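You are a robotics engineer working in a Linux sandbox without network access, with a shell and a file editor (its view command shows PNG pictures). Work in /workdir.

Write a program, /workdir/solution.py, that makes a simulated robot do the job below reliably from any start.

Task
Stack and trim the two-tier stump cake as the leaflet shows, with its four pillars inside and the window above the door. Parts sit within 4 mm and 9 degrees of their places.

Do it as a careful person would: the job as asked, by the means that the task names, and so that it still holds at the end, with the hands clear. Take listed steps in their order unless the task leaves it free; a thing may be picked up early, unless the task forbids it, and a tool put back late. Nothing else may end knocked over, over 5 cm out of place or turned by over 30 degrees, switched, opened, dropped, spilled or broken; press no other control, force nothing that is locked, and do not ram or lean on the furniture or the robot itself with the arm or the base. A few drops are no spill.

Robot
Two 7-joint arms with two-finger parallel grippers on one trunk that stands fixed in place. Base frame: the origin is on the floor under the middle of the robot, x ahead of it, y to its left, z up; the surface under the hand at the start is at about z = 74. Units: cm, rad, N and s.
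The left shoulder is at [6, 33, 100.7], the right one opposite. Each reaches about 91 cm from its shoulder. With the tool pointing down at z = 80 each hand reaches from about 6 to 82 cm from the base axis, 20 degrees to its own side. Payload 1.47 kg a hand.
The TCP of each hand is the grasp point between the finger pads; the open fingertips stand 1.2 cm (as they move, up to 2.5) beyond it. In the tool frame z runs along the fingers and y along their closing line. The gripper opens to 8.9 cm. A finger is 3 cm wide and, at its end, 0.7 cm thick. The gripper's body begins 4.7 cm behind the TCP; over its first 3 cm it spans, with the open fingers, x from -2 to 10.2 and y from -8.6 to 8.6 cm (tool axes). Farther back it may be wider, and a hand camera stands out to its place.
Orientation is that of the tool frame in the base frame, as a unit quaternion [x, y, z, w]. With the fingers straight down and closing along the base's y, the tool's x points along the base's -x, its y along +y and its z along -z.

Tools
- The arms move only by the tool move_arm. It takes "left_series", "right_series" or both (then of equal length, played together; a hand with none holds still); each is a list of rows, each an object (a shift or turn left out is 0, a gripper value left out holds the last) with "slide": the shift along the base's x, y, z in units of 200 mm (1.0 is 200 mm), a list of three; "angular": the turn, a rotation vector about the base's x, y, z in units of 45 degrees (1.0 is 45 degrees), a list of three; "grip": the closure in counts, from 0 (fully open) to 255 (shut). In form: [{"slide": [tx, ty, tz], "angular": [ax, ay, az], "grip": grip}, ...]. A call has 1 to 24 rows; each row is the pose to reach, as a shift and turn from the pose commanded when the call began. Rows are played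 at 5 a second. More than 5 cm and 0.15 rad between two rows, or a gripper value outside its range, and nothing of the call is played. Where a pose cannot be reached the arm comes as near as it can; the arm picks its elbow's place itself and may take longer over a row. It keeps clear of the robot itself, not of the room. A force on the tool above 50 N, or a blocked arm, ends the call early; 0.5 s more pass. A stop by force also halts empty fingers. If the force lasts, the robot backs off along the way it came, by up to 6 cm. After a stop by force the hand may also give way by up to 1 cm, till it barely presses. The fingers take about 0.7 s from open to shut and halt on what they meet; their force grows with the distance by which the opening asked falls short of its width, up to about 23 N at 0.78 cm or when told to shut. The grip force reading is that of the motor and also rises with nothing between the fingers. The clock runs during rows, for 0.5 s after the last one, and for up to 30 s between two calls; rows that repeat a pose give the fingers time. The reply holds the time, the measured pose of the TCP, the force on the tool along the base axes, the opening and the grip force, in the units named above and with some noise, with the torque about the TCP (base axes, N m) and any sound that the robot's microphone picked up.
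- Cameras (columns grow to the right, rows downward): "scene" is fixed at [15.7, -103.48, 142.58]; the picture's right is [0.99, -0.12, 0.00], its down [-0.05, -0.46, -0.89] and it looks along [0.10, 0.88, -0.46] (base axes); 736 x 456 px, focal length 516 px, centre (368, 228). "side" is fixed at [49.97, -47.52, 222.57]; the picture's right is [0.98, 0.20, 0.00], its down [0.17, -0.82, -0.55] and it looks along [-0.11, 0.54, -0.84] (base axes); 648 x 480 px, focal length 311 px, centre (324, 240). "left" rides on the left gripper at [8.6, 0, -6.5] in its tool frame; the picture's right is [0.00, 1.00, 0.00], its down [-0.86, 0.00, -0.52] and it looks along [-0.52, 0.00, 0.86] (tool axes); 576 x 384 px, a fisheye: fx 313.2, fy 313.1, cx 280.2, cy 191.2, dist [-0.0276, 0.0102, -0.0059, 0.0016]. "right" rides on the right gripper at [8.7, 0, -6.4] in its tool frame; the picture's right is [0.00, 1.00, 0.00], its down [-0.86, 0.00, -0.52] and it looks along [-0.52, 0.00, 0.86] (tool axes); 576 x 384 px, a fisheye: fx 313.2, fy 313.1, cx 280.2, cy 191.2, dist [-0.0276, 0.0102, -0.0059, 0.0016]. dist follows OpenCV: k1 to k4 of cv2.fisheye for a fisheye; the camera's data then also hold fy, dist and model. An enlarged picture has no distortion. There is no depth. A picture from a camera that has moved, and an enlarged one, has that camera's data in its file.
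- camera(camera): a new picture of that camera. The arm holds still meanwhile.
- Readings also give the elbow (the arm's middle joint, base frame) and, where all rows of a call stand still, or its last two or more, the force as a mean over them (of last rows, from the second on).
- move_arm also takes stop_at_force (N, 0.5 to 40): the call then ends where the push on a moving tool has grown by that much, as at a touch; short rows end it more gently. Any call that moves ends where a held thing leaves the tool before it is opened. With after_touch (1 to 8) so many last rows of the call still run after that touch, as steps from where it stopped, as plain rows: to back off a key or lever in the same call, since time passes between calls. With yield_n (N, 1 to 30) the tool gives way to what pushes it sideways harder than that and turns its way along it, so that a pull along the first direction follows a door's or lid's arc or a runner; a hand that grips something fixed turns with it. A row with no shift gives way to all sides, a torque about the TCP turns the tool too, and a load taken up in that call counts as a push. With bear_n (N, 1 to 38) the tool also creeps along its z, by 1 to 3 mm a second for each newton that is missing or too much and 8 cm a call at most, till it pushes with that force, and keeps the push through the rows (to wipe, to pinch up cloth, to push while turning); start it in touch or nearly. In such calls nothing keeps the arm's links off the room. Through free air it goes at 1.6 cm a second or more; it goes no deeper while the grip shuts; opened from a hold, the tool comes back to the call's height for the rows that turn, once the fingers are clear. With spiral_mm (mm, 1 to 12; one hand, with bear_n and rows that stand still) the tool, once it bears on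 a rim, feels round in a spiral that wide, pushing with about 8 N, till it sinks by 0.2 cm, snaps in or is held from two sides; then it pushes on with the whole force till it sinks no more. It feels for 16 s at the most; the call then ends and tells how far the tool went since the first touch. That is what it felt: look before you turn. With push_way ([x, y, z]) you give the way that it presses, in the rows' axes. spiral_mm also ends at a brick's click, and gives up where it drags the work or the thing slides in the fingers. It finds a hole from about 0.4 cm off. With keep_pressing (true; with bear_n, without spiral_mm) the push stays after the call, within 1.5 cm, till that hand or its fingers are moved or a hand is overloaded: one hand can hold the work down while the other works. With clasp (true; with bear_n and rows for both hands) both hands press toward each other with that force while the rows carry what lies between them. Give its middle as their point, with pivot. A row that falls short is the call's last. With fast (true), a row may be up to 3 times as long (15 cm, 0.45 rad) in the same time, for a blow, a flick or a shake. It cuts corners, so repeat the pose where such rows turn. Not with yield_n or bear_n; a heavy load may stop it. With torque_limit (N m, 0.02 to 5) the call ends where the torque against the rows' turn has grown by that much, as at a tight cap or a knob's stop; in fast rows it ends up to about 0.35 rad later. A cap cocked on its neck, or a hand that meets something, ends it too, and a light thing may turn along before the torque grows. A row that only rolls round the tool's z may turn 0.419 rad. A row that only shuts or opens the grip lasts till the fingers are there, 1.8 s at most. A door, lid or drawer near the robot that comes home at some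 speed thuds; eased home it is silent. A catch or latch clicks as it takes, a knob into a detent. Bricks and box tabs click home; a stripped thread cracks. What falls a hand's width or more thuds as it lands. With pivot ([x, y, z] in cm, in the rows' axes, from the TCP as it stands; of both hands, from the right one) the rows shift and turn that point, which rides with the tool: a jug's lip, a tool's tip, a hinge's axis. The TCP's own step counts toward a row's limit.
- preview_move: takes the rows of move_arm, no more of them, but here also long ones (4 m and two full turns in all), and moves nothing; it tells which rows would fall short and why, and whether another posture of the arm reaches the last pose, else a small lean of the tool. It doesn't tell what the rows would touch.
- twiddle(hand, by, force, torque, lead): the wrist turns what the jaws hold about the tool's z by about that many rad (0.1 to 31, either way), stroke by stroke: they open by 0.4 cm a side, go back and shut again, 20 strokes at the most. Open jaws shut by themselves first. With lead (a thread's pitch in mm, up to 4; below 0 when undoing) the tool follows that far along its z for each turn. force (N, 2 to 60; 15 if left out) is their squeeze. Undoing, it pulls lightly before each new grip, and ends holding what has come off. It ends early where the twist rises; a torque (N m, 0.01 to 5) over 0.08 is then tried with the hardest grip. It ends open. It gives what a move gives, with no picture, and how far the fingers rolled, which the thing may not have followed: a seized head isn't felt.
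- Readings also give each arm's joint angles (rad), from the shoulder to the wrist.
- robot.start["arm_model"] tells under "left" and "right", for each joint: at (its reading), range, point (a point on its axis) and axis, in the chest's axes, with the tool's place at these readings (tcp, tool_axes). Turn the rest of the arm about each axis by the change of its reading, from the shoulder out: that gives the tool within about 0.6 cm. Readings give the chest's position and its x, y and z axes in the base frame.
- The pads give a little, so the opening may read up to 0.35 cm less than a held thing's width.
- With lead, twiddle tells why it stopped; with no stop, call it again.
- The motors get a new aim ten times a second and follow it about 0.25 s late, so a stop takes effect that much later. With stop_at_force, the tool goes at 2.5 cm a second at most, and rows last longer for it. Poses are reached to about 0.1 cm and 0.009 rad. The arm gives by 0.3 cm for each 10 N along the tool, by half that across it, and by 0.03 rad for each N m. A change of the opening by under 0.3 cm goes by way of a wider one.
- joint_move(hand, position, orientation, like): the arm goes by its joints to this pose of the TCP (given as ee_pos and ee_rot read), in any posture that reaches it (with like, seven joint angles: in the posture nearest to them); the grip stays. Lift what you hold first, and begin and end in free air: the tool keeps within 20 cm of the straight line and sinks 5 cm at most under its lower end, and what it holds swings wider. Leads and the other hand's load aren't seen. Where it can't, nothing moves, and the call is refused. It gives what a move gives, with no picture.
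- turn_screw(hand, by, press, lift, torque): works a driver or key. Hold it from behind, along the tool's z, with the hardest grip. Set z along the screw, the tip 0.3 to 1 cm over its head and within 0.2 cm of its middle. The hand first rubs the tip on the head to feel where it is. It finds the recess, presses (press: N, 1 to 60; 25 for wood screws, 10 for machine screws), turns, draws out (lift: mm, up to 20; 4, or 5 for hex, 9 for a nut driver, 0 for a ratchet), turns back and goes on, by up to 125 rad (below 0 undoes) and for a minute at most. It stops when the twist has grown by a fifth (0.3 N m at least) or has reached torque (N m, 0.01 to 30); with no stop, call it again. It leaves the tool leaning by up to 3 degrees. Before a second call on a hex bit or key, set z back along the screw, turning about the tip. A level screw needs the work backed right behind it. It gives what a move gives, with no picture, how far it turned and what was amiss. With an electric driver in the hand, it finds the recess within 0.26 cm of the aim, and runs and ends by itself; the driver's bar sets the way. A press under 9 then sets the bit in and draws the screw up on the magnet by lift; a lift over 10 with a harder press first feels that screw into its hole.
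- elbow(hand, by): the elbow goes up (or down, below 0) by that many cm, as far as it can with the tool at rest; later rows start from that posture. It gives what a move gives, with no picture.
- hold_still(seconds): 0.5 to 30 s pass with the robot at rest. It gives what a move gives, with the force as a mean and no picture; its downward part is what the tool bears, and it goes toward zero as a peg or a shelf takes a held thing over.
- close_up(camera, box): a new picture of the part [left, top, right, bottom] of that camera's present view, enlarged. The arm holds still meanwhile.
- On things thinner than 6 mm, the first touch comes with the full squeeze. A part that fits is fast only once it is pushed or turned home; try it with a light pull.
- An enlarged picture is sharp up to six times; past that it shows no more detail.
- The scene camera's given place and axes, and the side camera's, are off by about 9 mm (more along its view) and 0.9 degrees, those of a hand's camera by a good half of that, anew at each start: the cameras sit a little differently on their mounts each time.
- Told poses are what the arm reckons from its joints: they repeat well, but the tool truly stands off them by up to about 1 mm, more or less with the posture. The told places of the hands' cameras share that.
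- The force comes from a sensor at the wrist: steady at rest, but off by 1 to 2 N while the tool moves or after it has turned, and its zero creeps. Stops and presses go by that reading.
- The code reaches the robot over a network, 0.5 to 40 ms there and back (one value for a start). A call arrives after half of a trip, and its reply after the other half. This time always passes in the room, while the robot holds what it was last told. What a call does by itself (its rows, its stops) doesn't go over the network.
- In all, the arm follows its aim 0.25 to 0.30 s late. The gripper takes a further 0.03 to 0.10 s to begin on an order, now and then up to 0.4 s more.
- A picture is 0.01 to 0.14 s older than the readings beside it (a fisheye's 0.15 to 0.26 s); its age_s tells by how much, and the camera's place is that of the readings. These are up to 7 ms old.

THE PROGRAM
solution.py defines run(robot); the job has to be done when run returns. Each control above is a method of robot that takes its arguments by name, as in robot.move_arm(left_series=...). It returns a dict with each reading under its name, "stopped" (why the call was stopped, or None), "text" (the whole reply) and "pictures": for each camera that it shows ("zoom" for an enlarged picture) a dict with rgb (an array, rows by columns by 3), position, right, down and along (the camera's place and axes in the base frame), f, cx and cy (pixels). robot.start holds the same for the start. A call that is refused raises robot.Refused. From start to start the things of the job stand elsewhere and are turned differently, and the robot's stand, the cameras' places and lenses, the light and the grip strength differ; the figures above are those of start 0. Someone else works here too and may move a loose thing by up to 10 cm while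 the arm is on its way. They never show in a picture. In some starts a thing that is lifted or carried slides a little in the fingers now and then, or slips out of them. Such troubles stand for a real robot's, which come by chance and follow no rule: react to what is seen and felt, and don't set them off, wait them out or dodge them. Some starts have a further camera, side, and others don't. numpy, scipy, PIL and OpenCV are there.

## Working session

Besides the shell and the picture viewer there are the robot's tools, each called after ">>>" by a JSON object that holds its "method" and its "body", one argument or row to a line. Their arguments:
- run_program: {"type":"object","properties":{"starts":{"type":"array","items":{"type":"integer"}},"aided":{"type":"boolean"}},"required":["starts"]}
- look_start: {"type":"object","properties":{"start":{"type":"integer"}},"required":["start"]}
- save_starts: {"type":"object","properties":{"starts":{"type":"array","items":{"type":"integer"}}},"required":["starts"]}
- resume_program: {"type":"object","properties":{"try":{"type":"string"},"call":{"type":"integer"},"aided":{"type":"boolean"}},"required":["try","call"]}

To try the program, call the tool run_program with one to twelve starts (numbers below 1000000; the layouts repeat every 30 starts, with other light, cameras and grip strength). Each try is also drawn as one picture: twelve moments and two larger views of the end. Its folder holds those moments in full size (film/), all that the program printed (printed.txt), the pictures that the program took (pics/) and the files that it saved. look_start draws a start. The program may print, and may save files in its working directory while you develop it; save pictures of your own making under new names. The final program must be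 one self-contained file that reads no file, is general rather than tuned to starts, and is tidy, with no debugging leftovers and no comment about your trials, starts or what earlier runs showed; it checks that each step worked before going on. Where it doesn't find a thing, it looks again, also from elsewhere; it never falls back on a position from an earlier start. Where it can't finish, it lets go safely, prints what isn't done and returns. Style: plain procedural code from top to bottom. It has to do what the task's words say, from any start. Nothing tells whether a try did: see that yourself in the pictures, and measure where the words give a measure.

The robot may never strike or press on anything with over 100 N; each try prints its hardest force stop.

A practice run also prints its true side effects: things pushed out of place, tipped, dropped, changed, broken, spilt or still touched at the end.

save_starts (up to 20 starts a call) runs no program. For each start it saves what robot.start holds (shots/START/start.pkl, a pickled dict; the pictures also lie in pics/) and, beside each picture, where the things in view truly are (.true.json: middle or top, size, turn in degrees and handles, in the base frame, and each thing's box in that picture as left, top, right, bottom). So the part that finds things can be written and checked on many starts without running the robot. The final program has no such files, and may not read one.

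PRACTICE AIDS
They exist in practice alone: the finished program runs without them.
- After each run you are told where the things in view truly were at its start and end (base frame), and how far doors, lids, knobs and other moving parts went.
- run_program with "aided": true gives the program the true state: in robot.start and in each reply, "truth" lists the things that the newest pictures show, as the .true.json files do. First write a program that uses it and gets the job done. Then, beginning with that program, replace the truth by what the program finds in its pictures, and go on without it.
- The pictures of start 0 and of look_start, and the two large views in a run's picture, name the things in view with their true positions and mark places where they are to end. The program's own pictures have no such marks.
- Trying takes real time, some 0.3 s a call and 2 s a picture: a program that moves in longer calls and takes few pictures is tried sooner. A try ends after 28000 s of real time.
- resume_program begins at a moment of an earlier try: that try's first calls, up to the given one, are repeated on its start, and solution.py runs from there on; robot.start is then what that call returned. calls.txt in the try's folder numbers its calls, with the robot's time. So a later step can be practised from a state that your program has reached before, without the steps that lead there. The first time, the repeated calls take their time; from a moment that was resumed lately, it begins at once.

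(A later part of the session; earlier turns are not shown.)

```bash
cd /workdir/dev; cat src/d_find.py
```

```text
# ---------------------------------------------------------------- finding the things

CELL = 0.2
HOLES = {"cake": [(PILLAR_HOLES, 1.09), (TOADSTOOL_HOLES, 0.46)], "tier": [(CANDLE_HOLES, 0.625)]}
# For each look of a loose part: the usual area of its first colour, and the turns in which it can rest.
RESTING = {
    "door": (14.0, [turn(x=angle) for angle in (0, -43, 112)] + [turn(y=angle) for angle in (-90, 90)]),
    "fungus": (5.5, [turn()]),
    "upturned": (4.0, [turn(y=180)]),
    "toadstool": (5.5, [turn(x=73), turn(), turn(x=160)]),
    "candle": (6.0, [turn(x=90), turn()]),
    "pillar": (16.0, [turn(x=90)]),
}


def add_thing(kind, pose=None, shape=None, base=None):
    thing = dict(kind=kind, pose=pose, shape=shape or SHAPES[kind], base=base,
                 held=None, done=False, rough=False, lost=None, moves=0, misses=[])
    state["things"].append(thing)
    return thing


def things_of(*kinds):
    return [thing for thing in state["things"] if thing["kind"] in kinds]


def move_thing(thing, pose):
    """Gives a thing a new pose and takes along what stands on it."""
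    for rider in state["things"]:
        if rider["base"] is thing:
            move_thing(rider, pose @ inv(thing["pose"]) @ rider["pose"])
    thing["pose"] = pose


def grid_of(xs, ys, cell=CELL):
    x, y = np.meshgrid(np.arange(*xs, cell), np.arange(*ys, cell))
    return np.stack([x, y, 0 * x], -1)


def from_above(pic, image, grid, height, bodies=()):
    """A picture's image laid on a level plane, and where that plane is in plain sight."""
    points, eye = grid + (0, 0, height), pic["pose"][:3, 3]
    pixels, sights = project(pic, points), (points[::3, ::3] - eye).reshape(-1, 3)
    lengths = norm(sights, axis=1)
    free = cast(pic["fingers"] + list(bodies), eye, sights / lengths[:, None])[1] > lengths - 0.5
    free = free.reshape(points[::3, ::3].shape[:2]).repeat(3, 0).repeat(3, 1)[:grid.shape[0], :grid.shape[1]]
    return sample(image, pixels), free & within(pic, pixels)


def mean_of(layers):
    """The mean of (image, in sight) pairs."""
    return sum(image * seen for image, seen in layers) / np.maximum(sum(seen * 1.0 for _, seen in layers), 1)


def colour_map(pics, colour, grid, heights, bodies=()):
    return mean_of([from_above(pic, likeness(pic, colour), grid, z, bodies) for pic in pics for z in heights])


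def hole_map(pics, radius, grid, height):
    """How much each place on a plane looks like a dark hole of a radius."""
    disc = cv2.getStructuringElement(cv2.MORPH_ELLIPSE, (2 * round(radius / CELL) + 5,) * 2)
    layers = []
    for pic in pics:
        bright, seen = from_above(pic, np.log(pic["rgb"][..., 0] + 12), grid, height)
        darker = cv2.morphologyEx(bright, cv2.MORPH_BLACKHAT, disc).clip(0, 0.9)
        layers.append((cv2.GaussianBlur(darker, (0, 0), 0.55 * radius / CELL), seen))
    return np.sqrt(mean_of(layers))


def best_match(layers, grid, yaws):
    """The level pose at which the (map, spots, weight) layers have the highest mean, and that mean."""
    best, pad, (rows, columns) = (-1.0, None), round(10 / CELL), grid.shape[:2]
    padded = [np.pad(image * weight / len(spots), pad).astype(np.float32) for image, spots, weight in layers]
    for yaw in yaws:
        total = np.zeros((rows, columns), np.float32)
        for image, (_, spots, _) in zip(padded, layers):
            for i, j in np.round(np.array(spots) @ turn(z=yaw)[:2, :2].T / CELL + pad).astype(int):
                total += image[j:j + rows, i:i + columns]
        if total.max() > best[0]:
            best = total.max(), shift(*grid.reshape(-1, 3)[total.argmax()]) @ turn(z=yaw)
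    return best[1], best[0] / sum(weight for _, _, weight in layers)


def find_tier(kind, pics, grid, heights, yaws=np.arange(0, 360, 2.5)):
    """The large or the small tier by the pattern of its holes, with its top at one of some heights."""
    found = []
    for height in heights:
        layers = [(hole_map(pics, radius, grid, height), spots, len(spots)) for spots, radius in HOLES[kind]]
        if kind == "tier":
            moss = cv2.dilate(colour_map(pics, "moss", grid, [height]), np.ones((3, 3)))
            layers.append((moss, lathe([(3.95, 0)], sides=16)[:, :2], 2))
        pose, score = best_match(layers, grid, yaws)
        found.append((shift(z=height - (TIER_HEIGHT if kind == "tier" else 0)) @ pose, score))
    return max(found, key=lambda entry: entry[1])


def find_rack(pics, grid, rack):
    """The rack, by what stands in it and by its empty holes. None if it isn't seen."""
    riders = [thing for thing in state["things"] if thing["base"] is rack]
    bodies, table = obstacles(rack, *riders), state["table"]
    layers = [(np.maximum(colour_map(pics, SHAPES[kind][0]["colour"], grid, table + np.array(heights), bodies),
                          hole_map(pics, radius, grid, table + RACK_TOP)), RACK_PLACES[kind], weight)
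              for kind, heights, radius, weight in (("pillar", (4, 6, 8), 1.05, 2), ("candle", (3.5, 5, 6.3), 0.55, 3))]
    pose, score = best_match(layers, grid, np.arange(0, 360, 2.0))
    shape = rack["shape"] + [moved(piece, inv(rack["pose"]) @ thing["pose"]) for thing in riders for piece in thing["shape"]]
    return fit(pics, shape, shift(z=table) @ pose, (1, 1, 0.01, 0.03, 0.03, 3), bodies)[0] if score > 0.35 else None


def find_leaflet(pics, cake):
    """The middle of the leaflet's lower edge: where a white sheet, 42 wide, begins behind the cake."""
    x, y = cake["pose"][:2, 3]
    grid = grid_of((x + 5, x + 40), (y - 40, y + 40), 0.5)
    layers = [from_above(pic, likeness(pic, "white"), grid, state["table"], obstacles(*things_of("room"))) for pic in pics]
    vote = np.where(np.any([seen for _, seen in layers], axis=0), np.minimum(mean_of(layers) - 0.25, 0.25), 0.0)
    sheet = np.zeros((97, 17))
    sheet[6:-6, 2:8], sheet[6:-6, 8:] = -1, 0.7
    sheet[:6, 8:] = sheet[-6:, 8:] = -2
    scores = ndimage.correlate(vote, sheet, mode="constant")[50:-50, 14:-14]
    return shift(*grid[50:-50, 14:-14].reshape(-1, 3)[scores.argmax()][:2], state["table"])


def find_boards(pics, grid):
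    """The flat marble boards, as low slabs that the fingers should keep off."""
    bodies = obstacles(*things_of("board", "door", "fungus", "toadstool"))
    grey = colour_map(pics, "white", grid, [state["table"] + 0.8], bodies) > 0.45
    grey = cv2.morphologyEx(grey.astype(np.uint8), cv2.MORPH_CLOSE, np.ones((5, 5)))
    grey = cv2.morphologyEx(grey, cv2.MORPH_OPEN, cv2.getStructuringElement(cv2.MORPH_ELLIPSE, (13, 13)))
    boards = []
    for contour in cv2.findContours(grey, cv2.RETR_EXTERNAL, cv2.CHAIN_APPROX_SIMPLE)[0]:
        (i, j), sides, yaw = cv2.minAreaRect(contour)
        a, b = (np.array(sides) + 1) * CELL / 2
        if 4 < min(a, b) < 6.5 and max(a, b) < 14:
            pose = shift(grid[0, 0, 0] + i * CELL, grid[0, 0, 1] + j * CELL, state["table"]) @ turn(z=yaw)
            boards.append((pose, [solid("board", box((-a, a), (-b, b), (0, 0.8)))]))
    return boards


def on_table(point, margin=0.0):
    """Whether a point is over the part of the table that the arms can serve."""
    return margin - 44 < point[0] - things_of("room")[0]["pose"][0, 3] < 19.5 - margin and abs(point[1]) < 72 - margin


def blobs(pic, kind):
    """Places of the patches in a picture that have the colour and about the size of a loose part."""
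    patches = cv2.morphologyEx((likeness(pic, SHAPES[kind][0]["colour"]) > 0.5).astype(np.uint8),
                               cv2.MORPH_OPEN, np.ones((2, 2) if pic["dist"] is not None else (5, 5)))
    count, _, sizes, middles = cv2.connectedComponentsWithStats(patches)
    if count < 2:
        return []
    eye, rays = pic["pose"][:3, 3], rays_of(pic, middles[1:])
    bodies = obstacles(*[thing for thing in things_of(*RESTING) if not thing["done"] and not thing["base"]])
    first, far = cast(bodies + pic["fingers"], eye, rays)
    found = []
    for thing in things_of(kind):
        if thing["done"] or thing["base"]:
            first[norm(np.cross(rays, apply(thing["pose"], thing["shape"][0]["middle"]) - eye), axis=1) < 2] = -1
    for ray, index, distance, pixels in zip(rays, first, far, sizes[1:, cv2.CC_STAT_AREA]):
        if 0 <= index < len(bodies) and bodies[index][1]["colour"] in ("table", "board", "plain", "dark"):
            distance -= (2.5 if kind == "door" else 1.2) / max(0.3, -ray[2])
            share = pixels * (distance / pic["f"][0]) ** 2 / RESTING[kind][0]
            if 0.2 < share < 1.9 and on_table(eye + ray * distance):
                found.append((eye + ray * distance, min(share, 1.0)))
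    return found


def sightings(pics, kind):
    """The places where pictures show a loose part that isn't yet done, the likeliest first."""
    groups = []
    for point, weight in sorted((blob for pic in pics for blob in blobs(pic, kind)), key=lambda blob: -blob[1]):
        group = next((group for group in groups if norm(group[0][0][:2] - point[:2]) < 3), None)
        if group is None:
            groups.append([(point, weight)])
        else:
            group.append((point, weight))
    groups.sort(key=lambda group: -sum(weight ** 2 for _, weight in group))
    return [np.average([point for point, _ in group], 0, [weight for _, weight in group]) for group in groups]


def ground_of(grid, bodies):
    """A grid laid over the tops of some solids and into the rack's holes."""
    eye, rack = np.array([50, 0, 1e4]), things_of("rack")[0]
    sights = (grid + (0, 0, state["table"]) - eye).reshape(-1, 3)
    rays = sights / norm(sights, axis=1, keepdims=True)
    tops = (eye[2] + rays[:, 2] * cast(bodies, eye, rays)[1]).clip(state["table"]).reshape(grid.shape[:2])
    for place in apply(rack["pose"], [(x, y, 0) for places in RACK_PLACES.values() for x, y in places]):
        tops[(norm(grid[..., :2] - place[:2], axis=2) < 1.4) & (tops < place[2] + RACK_TOP + 0.1)] = place[2] + RACK_FLOOR
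    return np.dstack([grid[..., :2], tops])


def circling(image, radius):
    """A map's values at eight places around each of its cells."""
    return [np.roll(image, (j, i), (0, 1)) for i, j in np.round(lathe([(radius / CELL, 0)], sides=8)[:, :2]).astype(int)]


def find_standing(kind, pics, grid):
    """The (pose, score) of places where a pillar's bright rim or a candle's shaft shows that it stands on end."""
    bodies, total, views = obstacles(), 0, 0
    ground = ground_of(grid, bodies)
    for pic in pics:
        if kind == "pillar":
            white, seen = from_above(pic, likeness(pic, "white"), ground, 9.15, bodies)
            bright = from_above(pic, np.log(pic["rgb"].mean(2) + 12), ground, 9.15)[0]
            rim, white = (circling(cv2.dilate(image, np.ones((2, 2))), 0.8) for image in (bright, white))
            score = ((np.min(rim, 0) - np.max(circling(bright, 0.25), 0)) / 0.6).clip(0, 1) * np.mean(white, 0)
        else:
            layers = [from_above(pic, likeness(pic, "yellow", True), ground, z, bodies) for z in (2.6, 3.9, 5.2, 6.5)]
            shaft, seen = mean_of(layers), np.all([seen for _, seen in layers], 0)
            score = (shaft - np.mean(circling(shaft, 1.2), 0)).clip(0)
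        total, views = total + cv2.dilate(score * seen, np.ones((3, 3))), views + seen
    scores = cv2.blur(total / np.sqrt(np.maximum(views, 2)), (3, 3)) / 1.6
    peaks = (scores == ndimage.maximum_filter(scores, 15)) & (scores > 0.33)
    return [(shift(*place), score) for place, score in zip(ground[peaks], scores[peaks])
            if clearance(place[None] + (0, 0, 4), bodies) > 0.2]


def afloat(shape, pose, slack):
    """1 for a pose that keeps a shape above the table, within slack, and less for one that sinks it."""
    return math.exp(min(0, corners_of(shape, pose)[:, 2].min() + slack - state["table"]) / 2)


def level_spin(kind, pose):
    """A round part's pose, spun about its own axis so that its y axis is level."""
    if kind in ("door", "fungus") or not 15 < tilt_of(pose) < 172:
        return pose
    return pose @ turn(z=math.degrees(math.atan2(pose[2, 1], pose[2, 0])))


def recognise(thing, look, pics, middle):
    """The pose of a loose part whose coloured piece is at about middle, and how well it fits."""
    shape, others = SHAPES[look], obstacles(thing, *things_of("room", "board"))
    around, guesses = middle + box(*[(-4.5, 4.5)] * 2, (-1, 1)), []
    for rest in RESTING[look][1]:
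        poses = [shift(*middle) @ turn(z=yaw) @ rest @ shift(*-shape[0]["middle"]) for yaw in range(0, 360, 15)]
        guesses += [(colour_match(pics, shape, pose, others, around) * afloat(shape, pose, 1.5), pose) for pose in poses]
    fits = []
    for _, guess in sorted(guesses, key=lambda guess: -guess[0]):
        if len(fits) < 5 and all(norm(turn_of(guess @ inv(tried))) > 35 for _, _, tried in fits):
            pose, _ = fit(pics, shape, guess, (1, 1, 1, 25, 25, 25), others, reach=1.0)
            pose, support = fit(pics, shape, pose, (1, 1, 1, 25, 25, 25), others, reach=0.4)
            fits.append((support * colour_match(pics, shape, pose, others, around) ** 0.5 * afloat(shape, pose, 0.8), pose, guess))
    score, pose, _ = max(fits, key=lambda entry: entry[0])
    return level_spin(thing["kind"], pose), score


def inspect(thing):
    """Looks from two or more sides at a loose part and measures it. False if it isn't there."""
    look = "upturned" if thing["kind"] == "fungus" and tilt_of(thing["pose"]) > 100 else thing["kind"]
    point = apply(thing["pose"], SHAPES[look][0]["middle"])
    looks, pics, normal, push = [], [], 0.02 * np.eye(3), 0.02 * point
    while len(pics) < 3 and len(looks) - len(pics) < 2:
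        pic = view(HANDS, point + lathe([(5.0, 0)], sides=8), looks, skip=[thing])
        if not pic:
            break
        looks.append(pic)
        near = [place for place, _ in blobs(pic, look) if norm(place[:2] - point[:2]) < 4.5]
        if near:
            pics.append(pic)
            eye = pic["pose"][:3, 3]
            ray = min(near, key=lambda place: norm(place - point)) - eye
            across = np.eye(3) - np.outer(ray, ray) / (ray @ ray)
            normal, push = normal + across, push + across @ eye
            point = np.linalg.solve(normal, push)
        if near and len(pics) > 1:
            pose, score = recognise(thing, look, pics, point)
            if score > (0.65 if len(pics) == 2 else 0.45):
                thing["pose"] = pose
                return True
    return False


def table_grid():
    wall = things_of("room")[0]["pose"][0, 3] + 19.5
    return grid_of((wall - 62, wall - 1), (-72, 72))


def survey():
    """Plain pictures of the whole table, from both hands."""
    wall, pics = things_of("room")[0]["pose"][0, 3] + 19.5, []
    nudge = np.array([(0, 0), (5, -7), (-4, 7)][state["surveys"] % 3])
    state["surveys"] += 1
    for hand in sorted(HANDS, key=lambda hand: abs(tool_of(hand)[1, 3])):
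        side = 1 if hand == "left" else -1
        places = [(wall - back, across * side) for back, across in ((42, 14), (20, 34), (42, 46))]
        for place in [thing["lost"] + (4, 8 * side) for thing in state["things"] if thing["lost"] is not None] + places:
            target = np.r_[place + nudge, state["table"]]
            choices = [(abs(math.sin(math.radians(heading))) * 4 + abs(pitch + 15) / 15 + (distance - 36) / 6,
                        viewpoint(target, distance, heading, pitch))
                       for heading, pitch, distance in itertools.product(range(0, 360, 20), (-15, 0, 15), (36, 42))]
            if go_to_best([hand], choices):
                pics.append(snap(hand))
    return pics


def hole_places(thing):
    """Points around a tier's holes, but for those that something stands over."""
    holes = [piece for piece in thing["shape"] if piece["colour"] == "dark"]
    free = [piece for piece in holes if clearance(apply(thing["pose"], [piece["middle"] + (0, 0, 1)]), obstacles(thing)) > 0]
    return corners_of(free or holes, thing["pose"], 0.8 if len(free) > 2 else 1.2)


def hole_views(hand, cake):
    """Pictures of the cake's holes from many sides, each with the holes' pixels and cm per pixel there."""
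    ways = np.array(list(itertools.product(range(0, 360, 30), (-32, -10, 14), (-22, 0, 22), (23, 34))), float)
    marks = np.c_[np.cos(np.radians(ways[:, 0])), np.sin(np.radians(ways[:, 0])), ways[:, 1:] / (28, 28, 14)]
    used, seen = [], []
    while len(seen) < 6 and len(used) < 14:
        middle = apply(cake["pose"], (0, -0.7, 0))
        poses = [viewpoint(middle, distance, heading, pitch, roll) for heading, pitch, roll, distance in ways]
        novelty = np.min([norm(marks - marks[k], axis=1) for k in used], axis=0) if used else 0 * ways[:, 0]
        if not go_to_best([hand], list(zip(-4 * novelty, poses))):
            break
        used.append(int(np.argmin([norm(pose - tool_of(hand)) for pose in poses])))
        pic = zoom(hand, hole_places(cake))
        grid = grid_of(middle[0] + np.array([-12, 12]), middle[1] + np.array([-12, 12]))
        pose, score = find_tier("cake", [pic], grid, [middle[2]])
        pose, support = fit([pic], cake["shape"], pose, (1, 1, 1, 3, 3, 3), reach=0.4)
        if score > 0.5 and support > 0.7 and norm(pose[:2, 3] - cake["pose"][:2, 3]) < 2.5:
            pixels = project(pic, apply(pose, CAKE_HOLES))
            seen.append((pic, pixels, within(pic, pixels, 20) * norm(middle - pic["pose"][:3, 3]) / pic["f"][0]))
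        elif (pose := find_cake([snap(hand)], 0.65)) is not None:
            cake["pose"] = pose
    return seen


def calibrate(cake):
    """Finds the cake, how the hand cameras sit and how the joints read off. False if the pictures disagree."""
    seen = {hand: hole_views(hand, cake) for hand in HANDS}
    likely = np.tile([0.45, 0.45, 0.8] + [0.35] * 3 + [0.06] * 7, 2)

    def errors(x):
        places, misses = apply(cake["pose"] @ shift(*x[:3]) @ turn(z=x[3]), CAKE_HOLES), []
        for hand, own in zip(HANDS, x[4:].reshape(2, 13)):
            for pic, pixels, scale in seen[hand]:
                pose = drift(hand, pic["joints"], own[6:]) @ pic["told"] @ motion(own[:6])
                misses.append((project(dict(pic, pose=pose), places) - pixels) * scale[:, None] / 0.02)
        return np.r_[np.ravel(misses), x[4:] / likely]

    best = least_squares(errors, np.zeros(30))
    if best.cost > 250 or min(len(views) for views in seen.values()) < 4:
        return False
    cake["pose"] = cake["pose"] @ shift(*best.x[:3]) @ turn(z=best.x[3])
    for hand, own in zip(HANDS, best.x[4:].reshape(2, 13)):
        state["mount"][hand], state["bias"][hand] = motion(own[:6]), own[6:]
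    return True


def find_cake(pics, least):
    """The large tier by its holes, or by the small tier's once that covers them. None if it scores too low."""
    known, top = things_of("cake")[0]["pose"], state["table"] + CAKE_HEIGHT
    grid, yaws = grid_of((25, 85), (-36, 36)), np.arange(0, 360, 2.5)
    if known is not None:
        grid = grid_of(known[0, 3] + np.array([-20, 20]), known[1, 3] + np.array([-20, 20]))
        yaws = heading_of(known) + np.arange(-35, 36, 2.5)
    if any(tier["done"] for tier in things_of("tier")):
        pose, score = find_tier("tier", pics, grid, [top + TIER_SEAT[2, 3] + TIER_HEIGHT], yaws)
        pose = pose @ inv(TIER_SEAT)
    else:
        pose, score = find_tier("cake", pics, grid, [top], yaws)
    if score < least:
        return None
    return pose if known is None or norm(pose[:2, 3] - known[:2, 3]) > 1 else known


def find_ring(pics):
    """The pastry ring by its bright rim. None if it isn't seen."""
    grid = table_grid()
    rim = colour_map(pics, "white", grid, [state["table"] + 4], obstacles(*things_of("ring")))
    rim = np.sqrt(cv2.morphologyEx(rim.astype(np.float32), cv2.MORPH_TOPHAT, np.ones((5, 5))).clip(0))
    pose, score = best_match([(rim, lathe([(4.15, 0)])[:, :2], 1)], grid, [0])
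    return shift(z=state["table"]) @ pose if score > 0.25 else None


def take_stock():
    """Surveys the table and notes where everything is that isn't yet on the cake."""
    pics, grid = survey(), table_grid()
    room, cake, tier, rack, ring = (things_of(kind)[0] for kind in ("room", "cake", "tier", "rack", "ring"))
    pose = find_cake(pics, 0.65)
    if pose is not None:
        move_thing(cake, pose)
    if not tier["done"] and not tier["held"]:
        heights = np.array([4, 2.5, 1] + ([CAKE_HEIGHT + 0.8] if state["surveys"] > 1 else []))
        pose, score = find_tier("tier", pics, grid, state["table"] + TIER_HEIGHT + heights)
        tier["pose"] = pose if score > 0.52 else None
        if score > 0.52 and abs(pose[2, 3] - state["table"] - 4) < 0.5:
            ring["pose"] = shift(*pose[:2, 3], state["table"])
        elif ring["pose"] is None:
            ring["pose"] = find_ring(pics)
    pose = find_rack(pics, grid, rack)
    if pose is not None:
        move_thing(rack, pose)
    if state["surveys"] == 1:
        room["pose"] = find_leaflet(pics, cake)
    state["things"] = [thing for thing in state["things"] if thing["kind"] != "board"]
    for pose, shape in find_boards(pics, grid):
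        add_thing("board", pose, shape)
    for kind in ("door", "fungus", "toadstool", "pillar", "candle"):
        loose = [thing for thing in things_of(kind) if not (thing["done"] or thing["base"] or thing["held"])]
        for thing in loose:
            thing["pose"], thing["rough"] = None, True
        found = find_standing(kind, pics, grid) if loose and kind in RACK_PLACES else []
        for look in [kind] + ["upturned"] * (kind == "fungus" and state["surveys"] > 1) if loose else ():
            for point in sightings(pics, look)[:len(loose) + 2]:
                showing = [pic for pic in pics if any(norm(point - place) < 3.5 for place, _ in blobs(pic, look))]
                found += [recognise(loose[0], look, showing, point)] if showing else []
        places = state["places"][kind] = []
        for pose, _ in sorted(found, key=lambda entry: -entry[1]):
            if all(norm((pose - other)[:3, 3]) > 1.5 for other in places):
                places.append(pose)
        for thing in loose:
            thing["pose"] = places.pop(0) if places else None
```

```bash
cd /workdir/dev; sed -n 275,332p src/e_task.py; cat lg2.sh; ls -d /workdir/*/ | head -50
```

```text
                             upright_axes(thing, thing["pose"]), starts)
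    if support < 0.55:
        return False
    thing["pose"], before = pose, pose @ grip["tool"] @ shift(grip["lead"])
    free = slide(hand, before @ shift(z=-4.5), step=1.5) and slide(hand, before @ shift(z=-0.8), step=0.4, guard=4)
    if free and not slide(hand, before, step=0.1, guard=3):
        free = (inv(before) @ tool_of(hand))[2, 3] > -0.3
        slide(hand, tool_of(hand) @ shift(z=-0.1))
    if free and grip["lead"]:
        slide(hand, tool_of(hand) @ shift(-grip["lead"]), step=0.15, guard=2.5)
        free = (inv(before) @ tool_of(hand))[0, 3] < 0.7 - grip["lead"]
    if free:
        set_opening(hand, grip["shut"])
        lacking = (16 if thing["kind"] == "tier" else 12) - state["readings"][hand + "_grip_force"]
        if lacking > 2:
            set_opening(hand, grip["shut"] - min(0.32, lacking / 30))
    if not free or not holds(hand, grip):
        let_go(hand, thing, grip)
        return False
    thing["held"], thing["from"], thing["base"] = (hand, inv(tool_of(hand)) @ pose), (pose, thing["base"]), None
    return True


def lift(thing):
    """Lifts a part that has been gripped; one whose tab is in the cake is drawn out first."""
    (hand, _), cake = thing["held"], things_of("cake")[0]
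    tip = apply(thing["pose"], [(0, 2.7, 0)])
    if thing["kind"] in ("door", "fungus") and clearance(tip, placed(cake["shape"][:1], cake["pose"])) < 0.1:
        if not slide(hand, shift(*-3.5 * thing["pose"][:3, 1]) @ tool_of(hand), step=0.4, guard=6):
            return False
    return slide(hand, shift(z=3) @ tool_of(hand), step=0.5, guard=10) and slide(hand, shift(z=3) @ tool_of(hand), step=1.5)


def measure_held(thing, grip):
    """Measures how a part sits in the fingers, where it may have slid. False if it isn't seen there."""
    hand, held = thing["held"]
    share = 1 if thing["kind"] in RACK_PLACES else np.clip(opening_of(hand) / grip["width"], 0.85, 1)
    shape = [moved(piece, inv(held) @ np.diag([1, share, 1, 1]) @ held) for piece in thing["shape"]]
    tool, others = tool_of(hand), neighbours(thing)
    pic, axes = zoom(hand, corners_of(shape, tool @ held, 0.8)), tool @ shift(z=fingertip(grip["pressed"]) - 0.8)
    pose, support = fit([pic], shape, tool @ held, (0.04, 0.1, 0.04, 0.4, 0.4, 1), others, 0.3, axes)
    slid = norm((inv(axes) @ pose @ inv(tool @ held) @ axes)[[0, 2], 3]) > 0.15
    if slid or support < 0.8:
        starts = [(0, 0, 0.6, 0, 0, 0), (0, 0, 0, 0, 10, 0), (0, 0, 0, 0, -10, 0), (0.6, 0, 0, 0, 0, 0), (-0.6, 0, 0, 0, 0, 0)]
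        loose = best_fit([pic], shape, tool @ held, (0.2, 0.1, 0.4, 1, 5, 3), others, axes, starts)
        if loose[1] > support + (0 if slid else 0.08):
            pose, support = loose
    if support > 0.5:
        thing["held"] = hand, inv(tool) @ pose
    return support > 0.5


def measure_base(base, grip, hand, like):
    """Looks at the holes of the tier that a held part goes onto, and corrects the cake's pose."""
    cake = things_of("cake")[0]
    known = cake["pose"]
    for again in range(3):
        if again:
#!/bin/bash
./lg.sh "$@" | grep -v "measure_base ->\|measure_held -> True\|insert -> FALSE\|glide -> FALSE\|find_rack\|stop touch\|feel_in -> in\|push_home -> True\|recognise.* n[134]$\|calibrate\|cost \|find_leaflet\|fit hole" | grep -v "REFUSED joint\|swing ->\|REFUSED move_arm row 1\|sits -> home\|grasp -> True\|SOUND heard: thud$" | sed "s#final True ##; s#final False#RELAY#; s# put .*##" | cut -c1-120
/workdir/__pycache__/
/workdir/dev/
/workdir/pics/
/workdir/runs/
/workdir/shots/
/workdir/start0/
```

```bash
cd /workdir/dev; cat wrap.py; cat x_mix.py
```

```text
# ================================================================ DEV ONLY
import pickle as _pk, time as _tm, os as _os, traceback as _tb, functools as _ft, sys as _sys
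_L=dict(n=0,calls=[],lines=[],depth=0,t0=_tm.time(),truth={},ims=0,treal=0.0)
_OUT=_os.environ.get('DEVOUT','.')
def _log(*a):
    _L['lines'].append('%4d %5.0f '%(_L['n'],state.get('readings',{}).get('time_s',0))+' '*_L['depth']+' '.join(str(x) for x in a))
def _r(v,n=2): return np.round(np.asarray(v,float),n).tolist()
def _ps(T): return None if T is None else '%s h%.1f t%.1f'%(_r(T[:3,3]),math.degrees(math.atan2(T[1,0],T[0,0])),tilt_of(T))
def _six(D): return _r(D[:3,3])+_r(turn_of(D),1)
_call0=call
def call(control,**kw):
    t=_tm.time(); _L['n']+=1
    try: r=_call0(control,**kw)
    except Exception as e:
        _L['calls'].append((control,kw,('refused',str(e)))); _log('REFUSED',control,str(e)[:200]); raise
    _L['treal']+=_tm.time()-t
    _L['calls'].append((control,kw,{k:(v if k!='pictures' else {a:{c:d for c,d in b.items() if c!='rgb'} for a,b in v.items()}) for k,v in r.items()}))
    if r['stopped']:
        h='left' if 'left_series' in kw or kw.get('hand')=='left' else 'right'
        _log('stop',str(r['stopped'])[:90] if 'changed by as much' not in r['stopped'] else 'touch',kw.get('stop_at_force'),_r(tool_of(h)[:3,3]),'F',r.get(h+'_wrist_force'))
    for l in r['text'].split('\n'):
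        if 'sound' in l.lower() or 'thud' in l or 'heard' in l: _log('SOUND',l[:150])
    return r
_L['fits']=[]; _L['pics']=[]
def _slim(p): return {k:v for k,v in p.items() if k!='rgb' and isinstance(k,str) and k not in COLOURS}
def _kind(shape): return next((k for k,v in SHAPES.items() if v is shape),shape)
_rp0=read_picture
def read_picture(*a):
    p=_rp0(*a); p['n']=_L['n']; _L['pics'].append(_slim(p)); return p
_fit0=fit
def fit(pics,shape,pose,sigma,others=(),reach=0.6,axes=None):
    P,q=_fit0(pics,shape,pose,sigma,others,reach,axes)
    who=_sys._getframe(1).f_code.co_name
    if who=='best_fit': who=_sys._getframe(2).f_code.co_name+'+'
    if who!='recognise' and not any(f['n']==_L['n'] and f['who']==who for f in _L['fits'][-1:]):
        _L['fits'].append(dict(n=_L['n'],who=who,pics=[_slim(p) for p in pics],kind=_kind(shape),pose=pose,sigma=sigma,others=list(others),reach=reach,axes=axes,out=P,q=q,tint=state['table tint']))
    if who not in('recognise',):
        A=pose if axes is None else axes
        _log('fit',who,_six(inv(A)@P@inv(pose)@A),'sup %.2f'%q)
        _save(pics[-1],shape,P,others,who)
    return P,q
def _save(pic,shape,P,others,who):
    im=np.ascontiguousarray(pic['rgb'][...,::-1].clip(0,255).astype(np.uint8))
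    e=find_edges(pic,shape,P,list(others),0.12)
    if e:
        w=apply(P,e['points'])
        for u,r,k in zip(project(pic,w),misfit(e,w),e['worth']):
            cv2.circle(im,tuple(np.round(u*4).astype(int)),6 if pic['dist'] is None else 2,(0,255,0) if abs(r)<.07 and k>.12 else (255,0,255),-1,cv2.LINE_AA,2)
    cv2.imwrite(_OUT+'/f%04d_%s.jpg'%(_L['n'],who),im,[1,85])
def _trace(name,show=None,pre=None):
    f=globals()[name]
    def g(*a,**k):
        if pre: _log(name,pre(*a,**k))
        _L['depth']+=1
        try: r=f(*a,**k)
        finally: _L['depth']-=1
        s=show(r,*a,**k) if show else r
        if s is not None: _log(name,'->',s)
        return r
    globals()[name]=g
def _rec(r,thing,look,pics,mid):
    _save(pics[-1],thing['shape'],r[0],[],'rec%d'%_L['ims']); _L['ims']+=1
    return '%s %s %.2f n%d'%(look,_ps(r[0]),r[1],len(pics))
_trace('recognise',_rec)
_ls0=least_squares
def least_squares(*a):
    o=_ls0(*a); _log('cost %.0f'%o.cost); return o
_trace('calibrate',lambda r,c:'%s %s '%(r,_ps(c['pose']))+' '.join('%s %s'%(_six(state['mount'][h]),_r(state['bias'][h])) for h in HANDS))
_trace('find_tier',lambda r,k,p,*a,**kw:'%s %s %.2f'%(k,_ps(r[0]),r[1]) if _L['depth']!=1 or state['surveys'] else None)
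_trace('find_rack',lambda r,*a:str(_ps(r)))
_trace('find_leaflet',lambda r,*a:_ps(r))
_trace('find_ring',lambda r,*a:str(_ps(r)))
_trace('find_boards',lambda r,*a:[(_ps(p),_r(s[0]['corners'][-1,:2]*2,1)) for p,s in r])
_trace('free_move',lambda r,h,g:None if r else 'FAILED %s to %s from %s'%(h,_ps(g),_ps(tool_of(h))))
_trace('go_to_best',lambda r,*a:None if r else 'FAILED')
_trace('plan_for',lambda r,t,g:'NONE' if r is None else '%s fam%d c%.1f final %s w%.1f pick %s put %s'%(r['hand'],r['grip']['family'],r['cost'],r['final'],r['grip']['opening'],_ps(t['pose']@r['grip']['tool']),_ps(r['target']@r['grip']['tool'])))
_MID={'door':('door',(0,0,-.1)),'fungus':('fungus',(0,-.125,.15)),'toadstool':('toadstool',(0,0,.92)),'pillar':('pillar',(0,0,4.575)),'tier':('small',(0,0,2.65)),'candle':('candle',(0,0,3.75)),'cake':('large',(0,0,-5.1))}
def _err(kind,P):
    T=next((c[2]['truth'] for c in _L['calls'][::-1] if c[0] in('camera','close_up') and 'truth' in c[2]),None)
    if T is None or P is None: return ''
    T=[t for t in (T['things'] if isinstance(T,dict) else T) if _MID[kind][0] in t['name'] and 'board' not in t['name']]
    if not T: return 'unseen'
    c=apply(P,_MID[kind][1]); t=min(T,key=lambda t:norm(c-t['centre']))
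    return 'ERR %s yaw %.0f/%.0f tilt %.0f/%.0f'%(_r(c-t['centre']),math.degrees(math.atan2(P[1,0],P[0,0])),t['yaw'],tilt_of(P),t['tilt'])
_trace('grasp',lambda r,t,h,g:'%s open %.2f gf %.1f at %s %s'%(r,opening_of(h),state['readings'][h+'_grip_force'],_ps(t['pose']),_err(t['kind'],t['pose'])))
_trace('measure_held',lambda r,t,g:'%s %s'%(r,_err(t['kind'],tool_of(t['held'][0])@t['held'][1])))
_trace('measure_base',lambda r,b,*a:'%s %s'%(r,_err(b['kind'],b['pose'])))
_trace('sits',lambda r,t,h,g:'%s %s %s'%(r if r=='home' else 'FALSE '+str(r),_six(inv(g)@t['pose']),_err(t['kind'],t['pose'])))
_fi0=feel_in
def feel_in(t,g,goal,d):
    for line in _fi0(t,g,goal,d):
        _log('feel_in -> in at %s'%_six(inv(goal)@tool_of(t['held'][0])@t['held'][1])); yield line
    _log('feel_in -> FAILED')
_trace('push_home',lambda r,t,g,goal,*a:'%s end %s'%(r,_six(inv(goal)@tool_of(t['held'][0])@t['held'][1])))
for _n in('inspect','locate','insert','measure_upright','lift','glide','swing'): _trace(_n,lambda r,*a,**k:None if r else 'FALSE')
_trace('push_clear',lambda r,t:_ps(t['pose']),lambda t:_ps(t['pose']))
_trace('take_stock',lambda r:None,lambda:'')
_trace('set_down',lambda r,*a:None,lambda t,g,p,*a:_ps(p))
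_trace('fit_part',lambda r,*a:None if r else 'FAILED',lambda k,b,s:'=== '+k)
_L.update(step=0,skip=0,resume=None)
_fp0=fit_part
def fit_part(*a):
    _L['step']+=1
    if _L['step']<=_L['skip']: return True
    _pk.dump((_L['step'],_L['n'],dict({k:v for k,v in state.items() if k not in('robot','survey','readings')},readings={k:v for k,v in state['readings'].items() if k!='pictures'},first={h:dict(_slim(p),rgb=p['rgb'].astype(np.uint8)) for h,p in state['first'].items()})),open(_OUT+'/state_%04d.pkl'%_L['n'],'wb'))
    return _fp0(*a)
_prep0=prepare
def prepare(robot):
    if not _L['resume']: return _prep0(robot)
    step,_L['n0'],s=_pk.load(open(_L['resume'],'rb')); _L['skip']=step-1
    s.setdefault('bias',{h:np.zeros(7) for h in HANDS}); state.update(s); state['robot']=robot; state['readings'].update(robot.start)
    for t in state['things']:
        if t['kind'] in SHAPES: t['shape']=SHAPES[t['kind']]
        t.setdefault('moves',0); t.setdefault('rough',False); t.setdefault('lost',None)
    return True
_run0=run
def run(robot):
    try: _run0(robot)
    except BaseException: _log(_tb.format_exc()); print(_tb.format_exc()[-700:])
    open(_OUT+'/log.txt','w').write('\n'.join(_L['lines'])+'\n')
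    _pk.dump((_L['calls'],robot.start),open(_OUT+'/calls.pkl','wb'))
    _pk.dump(_L['fits'],open(_OUT+'/fits.pkl','wb'))
    _pk.dump(dict(pics=[_slim(p) for p in _L['pics']],tint=state['table tint'],mount=state['mount'],bias=state['bias'],table=state['table']),open(_OUT+'/pics.pkl','wb'))
    bad=[l[11:].strip()[:60] for l in _L['lines'] if any(w in l for w in('FAIL','FALSE','REFUSED','NONE','False','SOUND'))]
    print('calls',_L['n'],'sim %.0f real %.0f robot %.0f'%(state['readings']['time_s'],_tm.time()-_L['t0'],_L['treal']),'flags',len(bad),bad[:4])
_play0=play
_DROP=set()
def play(hand,rows,**o):
    if _sys._getframe(1).f_code.co_name=='glide' and load_of(hand) and _L['step'] in _DROP:
        t=load_of(hand)[0]; k=t['kind']; _DROP.discard(_L['step'])
        n=int(_L['rng'].integers(1,min(len(rows),14)+1))
        _play0(hand,rows[:n]); w=opening_of(hand)
        set_opening(hand,min(8.88,w+1.0))
        if k=='tier': slide(hand,tool_of(hand)@shift(1.5))
        set_opening(hand,max(0.2,w-0.6))
        _log('INJECTED drop',k,_ps(tool_of(hand)@t['held'][1])); return False
    return _play0(hand,rows,**o)
_fp1=fit_part
def fit_part(kind,base,seat):
    if 'rng' not in _L: _L['rng']=np.random.default_rng(int(abs(state['robot'].start['left_ee_pos'][0])*100+state['first']['left']['rgb'].mean()*1000))
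    r=_L['rng']; u=r.random()
    if u<0.3: _DROP.add(_L['step']+1)
    elif u<0.42:
        t=things_of(r.choice(['cake','tier' if kind=='tier' else 'rack']) if kind in('pillar','candle','tier') else 'cake')[0]
        a=r.uniform(0,6.28); d=r.uniform(3,8); move_thing(t,shift(d*math.cos(a),d*math.sin(a))@t['pose']@turn(z=r.uniform(-8,8))); _log('INJECTED move',t['kind'],_ps(t['pose']))
    if not _fp1(kind,base,seat):
        if kind in('pillar','tier'): return False
        t=max((t for t in things_of(kind) if not t['done']),key=lambda t:(t['pose'] is None,len(t['misses']))); t['done']=True; print('SKIPPED',kind)
        if t['pose'] is None: t['pose']=shift(z=-100)
    return True
```

```bash
cd /workdir/dev; cat lg.sh; ls ../runs | tail -12; ./lg2.sh 021_start38 0 | cut -c1-130 | head -90
```

```text
#!/bin/bash
# lg.sh RUN FROM TO
awk -v a=$2 -v b=${3:-99999} '$1>=a && $1<=b' $(ls -d /workdir/runs/$1* | head -1)/log.txt | grep -v "fit measure_base\|fit sits\|fit grasp\|fit measure_held\|find_tier\|fit calibrate\|fit find_rack\|find_boards" | sed 's/  */ /g; s/; the commanded pose is now the None//' | cut -c1-170
020_start45
020_start46
021_start35
021_start36
021_start37
021_start38
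021_start39
021_start47
021_start48
021_start49
021_start60
021_start63
 44 56 take_stock 
 65 82 recognise -> fungus [39.22, -25.99, 74.75] h-31.2 t9.3 0.18 n5
 65 82 fit_part === pillar
 65 82 plan_for -> left fam0 c2.1 w3.0 pick [67.14, 41.98, 84.57] h-41.2 t180.0
 82 119 INJECTED drop pillar [64.31, 23.41, 90.66] h-96.0 t2.6
 82 119 free_move -> FAILED left to [57.48, 8.29, 104.33] h-60.0 t175.0 from [64.6, 23.09, 100.69] h-51.0 t177.5
 87 126 take_stock 
 113 157 recognise -> fungus [50.24, -34.7, 75.55] h-141.6 t4.6 0.25 n7
 113 157 recognise -> fungus [43.49, -12.29, 75.3] h-175.6 t7.8 0.21 n7
 113 157 recognise -> fungus [39.36, -25.93, 74.91] h-31.5 t10.9 0.21 n6
 113 157 recognise -> upturned [39.18, -26.12, 74.68] h154.8 t171.5 0.13 n6
 113 157 recognise -> upturned [50.27, -34.8, 75.73] h37.8 t166.9 0.18 n6
 113 157 recognise -> upturned [42.73, -12.75, 75.18] h0.1 t169.4 0.13 n6
 122 198 fit measure_upright [-0.02, -0.22, 0.01, -0.0, -0.1, 2.2] sup 0.93
 122 198 plan_for -> left fam0 c1.7 w3.0 pick [64.75, 23.19, 86.89] h-57.8 t179.9
 145 236 fit_part === pillar
 145 236 plan_for -> left fam0 c1.8 w3.0 pick [67.47, 36.95, 84.57] h-41.3 t180.0
 158 256 INJECTED drop pillar [65.39, 25.22, 89.43] h-71.8 t1.7
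 158 256 free_move -> FAILED left to [56.61, 6.76, 104.33] h-0.0 t175.0 from [65.68, 25.33, 99.52] h-26.5 t178.2
 163 263 take_stock 
 190 296 recognise -> door [45.32, 41.04, 76.81] h78.5 t0.9 0.41 n5
 190 296 recognise -> fungus [43.48, -12.35, 75.39] h-177.8 t4.3 0.27 n6
 190 296 recognise -> fungus [39.24, -25.87, 74.79] h-30.5 t9.4 0.18 n6
 190 296 recognise -> upturned [38.97, -25.76, 74.85] h136.5 t168.9 0.13 n6
 190 296 recognise -> upturned [43.23, -12.36, 75.73] h-1.4 t163.2 0.15 n7
 190 296 recognise -> upturned [59.71, 33.86, 76.81] h93.9 t173.7 0.21 n2
 190 296 recognise -> toadstool [49.32, 26.11, 75.56] h-28.8 t70.8 0.43 n5
 190 296 recognise -> toadstool [41.33, 26.43, 75.19] h-36.5 t78.8 0.34 n5
 196 333 recognise -> pillar [64.1, -22.52, 74.05] h-48.6 t78.7 0.04 n2
 204 345 inspect -> FALSE
 215 360 recognise -> pillar [59.79, -21.65, 75.26] h-135.4 t74.5 0.39 n2
 218 363 inspect -> FALSE
 230 381 inspect -> FALSE
 230 381 take_stock 
 256 415 recognise -> fungus [43.22, -12.36, 75.52] h171.5 t1.8 0.36 n6
 256 415 recognise -> fungus [50.22, -34.72, 75.59] h-141.2 t2.0 0.34 n6
 256 415 recognise -> fungus [39.26, -26.0, 74.78] h-30.3 t9.8 0.19 n6
 256 415 recognise -> upturned [39.3, -26.17, 74.75] h160.8 t151.5 0.14 n6
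 256 415 recognise -> upturned [50.25, -34.8, 75.8] h39.2 t166.2 0.22 n5
 256 415 recognise -> upturned [43.16, -12.38, 75.73] h-3.4 t164.0 0.17 n6
 256 415 recognise -> upturned [66.32, 20.0, 77.76] h151.9 t161.1 0.20 n2
 256 415 recognise -> toadstool [49.39, 26.43, 75.52] h-21.5 t71.3 0.27 n5
 256 415 recognise -> toadstool [41.45, 26.39, 75.12] h-37.0 t78.0 0.31 n5
 265 453 fit measure_upright [0.55, 1.57, -2.29, -0.2, -0.3, 0.4] sup 0.97
 265 453 plan_for -> NONE
 265 453 push_clear [67.94, 31.57, 74.54] h0.4 t0.4
 265 453 push_clear -> [67.94, 31.57, 74.54] h0.4 t0.4
 265 453 plan_for -> NONE
 265 453 plan_for -> left fam0 c1.8 w3.0 pick [68.07, 26.4, 84.57] h-56.5 t180.0
 289 521 fit_part === pillar
 295 530 fit measure_upright [0.0, 0.09, 0.01, 0.7, -0.0, 2.1] sup 0.81
 295 530 plan_for -> NONE
 295 530 push_clear [67.94, 31.66, 74.55] h2.5 t0.6
 295 530 push_clear -> [67.94, 31.66, 74.55] h2.5 t0.6
 295 530 plan_for -> NONE
 300 566 fit measure_upright [0.01, -0.05, 0.01, -0.3, 0.1, 0.6] sup 0.94
 300 566 plan_for -> NONE
 300 566 push_clear [67.96, 31.61, 74.55] h3.1 t0.3
 300 566 push_clear -> [67.96, 31.61, 74.55] h3.1 t0.3
 300 566 plan_for -> NONE
 305 601 fit measure_upright [-0.04, -0.05, -0.01, -0.3, 0.1, 0.4] sup 0.95
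 305 601 plan_for -> NONE
 305 601 push_clear [67.93, 31.56, 74.54] h3.5 t0.2
 305 601 push_clear -> [67.93, 31.56, 74.54] h3.5 t0.2
 305 601 plan_for -> NONE
 310 637 fit measure_upright [-0.01, -0.04, 0.01, -0.3, 0.1, -0.1] sup 0.94
 310 637 plan_for -> NONE
 310 637 push_clear [67.92, 31.52, 74.55] h3.4 t0.4
 310 637 push_clear -> [67.92, 31.52, 74.55] h3.4 t0.4
 310 637 plan_for -> NONE
 315 672 fit measure_upright [0.01, 0.03, -0.01, 0.1, 0.0, 0.5] sup 0.95
 315 672 plan_for -> NONE
 315 672 push_clear [67.93, 31.55, 74.54] h3.9 t0.3
 315 672 push_clear -> [67.93, 31.55, 74.54] h3.9 t0.3
 315 672 plan_for -> NONE
 320 708 fit measure_upright [0.02, 0.03, -0.02, 0.3, -0.1, 0.8] sup 0.90
 320 708 plan_for -> NONE
 320 708 push_clear [67.94, 31.58, 74.52] h4.6 t0.1
 320 708 push_clear -> [67.94, 31.58, 74.52] h4.6 t0.1
 320 708 plan_for -> NONE
 325 744 fit measure_upright [-0.01, -0.04, 0.02, -0.2, 0.0, 0.4] sup 0.95
 325 744 plan_for -> NONE
 325 744 push_clear [67.94, 31.54, 74.54] h5.0 t0.2
 325 744 push_clear -> [67.94, 31.54, 74.54] h5.0 t0.2
 325 744 plan_for -> NONE
 330 780 fit measure_upright [-0.02, 0.02, 0.03, 0.0, 0.0, 0.3] sup 0.95
 330 780 plan_for -> NONE
 330 780 push_clear [67.91, 31.55, 74.57] h5.3 t0.1
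 330 780 push_clear -> [67.91, 31.55, 74.57] h5.3 t0.1
 330 780 plan_for -> NONE
```

```bash
cd /workdir/dev; ./lg2.sh 021_start63 0 | cut -c1-130 | head -80
```

```text
 43 59 take_stock 
 64 83 recognise -> door [38.55, 21.71, 77.59] h21.9 t0.4 0.42 n5
 64 83 recognise -> fungus [33.74, -28.13, 74.74] h-104.3 t1.5 0.31 n5
 64 83 recognise -> fungus [47.02, -58.89, 74.62] h-165.1 t2.6 0.49 n2
 64 83 recognise -> toadstool [62.17, 5.99, 75.09] h-172.0 t75.8 0.45 n2
 64 83 fit_part === pillar
 64 83 plan_for -> left fam0 c2.6 w3.0 pick [61.9, 27.5, 84.51] h-38.8 t180.0
 81 120 INJECTED drop pillar [61.24, 14.94, 88.64] h-42.2 t7.2
 81 120 free_move -> FAILED left to [52.25, -5.84, 103.81] h90.0 t158.0 from [60.95, 16.25, 98.6] h2.6 t172.5
 86 128 take_stock 
 112 160 recognise -> door [38.55, 21.68, 77.57] h24.1 t0.6 0.46 n6
 112 160 recognise -> fungus [44.5, -28.4, 75.54] h167.2 t3.1 0.51 n6
 112 160 recognise -> fungus [47.1, -58.88, 74.7] h-165.7 t3.2 0.39 n5
 112 160 recognise -> upturned [44.51, -28.41, 75.86] h-10.1 t164.5 0.21 n6
 112 160 recognise -> upturned [56.3, 6.86, 76.62] h98.8 t170.4 0.12 n6
 112 160 recognise -> toadstool [43.0, 24.42, 75.11] h-177.7 t63.3 0.51 n5
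 112 160 recognise -> toadstool [62.15, 5.95, 75.02] h-170.0 t76.1 0.45 n5
 121 202 fit measure_upright [-0.25, -0.34, -0.16, 3.3, 1.5, -0.2] sup 0.45
 121 202 measure_upright -> FALSE
 130 214 inspect -> FALSE
 140 227 recognise -> pillar [61.08, -46.05, 75.63] h72.8 t90.6 0.08 n2
 143 231 inspect -> FALSE
 153 245 recognise -> pillar [58.75, -37.92, 74.88] h13.3 t91.0 0.00 n2
 156 249 inspect -> FALSE
 156 249 take_stock 
 182 281 recognise -> door [38.56, 21.7, 77.57] h22.2 t0.7 0.43 n6
 182 281 recognise -> fungus [33.77, -28.09, 74.69] h-106.3 t5.1 0.40 n6
 182 281 recognise -> fungus [44.47, -28.4, 75.49] h167.2 t1.2 0.54 n6
 182 281 recognise -> upturned [33.74, -28.09, 74.73] h74.0 t178.5 0.31 n6
 182 281 recognise -> upturned [44.48, -28.51, 75.72] h-15.4 t165.0 0.24 n5
 182 281 recognise -> upturned [46.16, 2.73, 76.08] h80.1 t139.0 0.20 n2
 182 281 recognise -> toadstool [42.98, 24.44, 75.11] h-177.5 t63.8 0.39 n7
 182 281 recognise -> pillar [64.57, -32.11, 80.01] h6.2 t84.2 0.15 n2
 189 314 fit measure_upright [-0.1, -0.26, -0.15, -5.9, -1.6, 0.5] sup 0.37
 189 314 measure_upright -> FALSE
 196 324 fit measure_upright [0.4, 0.41, 0.29, 3.4, -1.9, 0.3] sup 0.33
 196 324 measure_upright -> FALSE
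 210 347 inspect -> FALSE
 221 361 inspect -> FALSE
 233 376 recognise -> pillar [65.99, -35.56, 78.09] h-177.1 t95.3 0.38 n2
 236 380 inspect -> FALSE
 236 380 take_stock 
 264 414 recognise -> door [38.53, 21.7, 77.55] h23.0 t0.5 0.47 n6
 264 414 recognise -> fungus [44.47, -28.41, 75.51] h167.9 t1.2 0.53 n6
 264 414 recognise -> fungus [33.8, -28.13, 74.76] h-105.5 t2.6 0.36 n7
 264 414 recognise -> upturned [33.74, -28.14, 74.74] h74.8 t178.3 0.31 n6
 264 414 recognise -> upturned [44.48, -28.44, 75.82] h-10.1 t163.8 0.22 n6
 264 414 recognise -> upturned [37.97, 23.11, 74.8] h-41.8 t170.3 0.11 n2
 264 414 recognise -> toadstool [43.02, 24.64, 75.07] h177.7 t61.8 0.39 n5
 264 414 recognise -> pillar [65.01, -31.88, 81.33] h5.6 t80.1 0.14 n2
 264 414 recognise -> pillar [62.47, 5.97, 79.09] h98.7 t94.2 0.81 n2
 279 458 inspect -> FALSE
 290 472 fit measure_upright [-0.56, 0.44, 0.3, 1.8, 0.7, 0.4] sup 0.41
 290 472 measure_upright -> FALSE
 296 481 fit measure_upright [-1.36, -0.52, 0.4, -5.5, 7.5, -0.2] sup 0.43
 296 481 measure_upright -> FALSE
 302 488 fit measure_upright [0.41, 0.13, 0.82, 0.8, -1.7, -0.4] sup 0.44
 302 488 measure_upright -> FALSE
 312 503 recognise -> pillar [64.28, -38.39, 76.66] h-28.4 t87.3 0.09 n2
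 315 506 inspect -> FALSE
 323 517 recognise -> pillar [66.67, -38.2, 74.49] h-38.4 t69.6 0.31 n2
 327 523 inspect -> FALSE
 327 523 take_stock 
 354 557 recognise -> door [38.55, 21.68, 77.55] h24.9 t0.9 0.48 n6
 354 557 recognise -> fungus [44.5, -28.4, 75.54] h167.2 t2.9 0.50 n6
 354 557 recognise -> fungus [47.09, -58.86, 74.73] h-166.0 t2.1 0.43 n5
 354 557 recognise -> upturned [33.84, -28.15, 75.05] h78.1 t165.5 0.25 n5
 354 557 recognise -> upturned [44.48, -28.43, 75.8] h-9.7 t164.2 0.21 n6
 354 557 recognise -> upturned [57.89, 4.82, 76.52] h-165.2 t172.1 0.13 n5
 354 557 recognise -> toadstool [62.17, 5.95, 75.0] h-169.9 t76.0 0.49 n5
 360 591 fit measure_upright [-0.26, -0.31, -0.19, 3.1, 1.3, -0.4] sup 0.45
 360 591 measure_upright -> FALSE
 365 597 fit measure_upright [-0.3, 0.49, -0.59, 4.0, -1.5, 0.3] sup 0.52
 365 597 measure_upright -> FALSE
 378 616 recognise -> pillar [56.39, -40.81, 77.99] h164.7 t85.6 0.44 n2
 380 618 inspect -> FALSE
 386 626 recognise -> pillar [62.78, -37.05, 75.05] h76.9 t83.3 0.18 n2
 389 630 inspect -> FALSE
 399 645 recognise -> pillar [66.46, -38.36, 74.87] h-36.0 t72.9 0.20 n2
 402 649 inspect -> FALSE
```

```bash
cd /workdir/dev; cat sv.py; ls ../runs/021_start38/pics | sed -n 60,110p | tr '\n' ' '; python3 sv.py 021_start38 230 256 0.6
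```

```text
# sv.py RUN A B [scale] : montage of the pictures taken between two calls
from dl import *
pic,ns,calls=load_pics(sys.argv[1]); sel=[n for n in ns if int(sys.argv[2])<=n<=int(sys.argv[3])]
if len(sys.argv)>5: sel=[int(x) for x in sys.argv[5].split(',')]
ims=[]
for n in sel:
    im=cv2.imread(pic(n)['file']); im=cv2.resize(im,None,fx=384/im.shape[0],fy=384/im.shape[0],interpolation=cv2.INTER_AREA); ims.append(im)
mont(ims,3 if len(ims)>4 else len(ims) if len(ims)<4 else 2,'/workdir/pics/m1.png',float(sys.argv[4]) if len(sys.argv)>4 else 0.8,[str(n) for n in sel]); print(sel)
128_right.png 132_right.json 132_right.png 135_right.json 135_right.png 142_zoom.json 142_zoom.png 146_zoom.json 146_zoom.png 150_zoom.json 150_zoom.png 159_zoom.json 159_zoom.png 162_zoom.json 162_zoom.png 172_zoom.json 172_zoom.png 175_zoom.json 175_zoom.png 190_zoom.json 190_zoom.png 195_left.json 195_left.png 197_left.json 197_left.png 200_left.json 200_left.png 204_left.json 204_left.png 211_right.json 211_right.png 214_right.json 214_right.png 218_right.json 218_right.png 221_right.json 221_right.png 225_zoom.json 225_zoom.png 228_zoom.json 228_zoom.png 236_zoom.json 236_zoom.png 245_zoom.json 245_zoom.png 248_zoom.json 248_zoom.png 251_zoom.json 251_zoom.png 256_zoom.json 256_zoom.png [230, 233, 235, 238, 241, 247, 250, 253, 256]
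```

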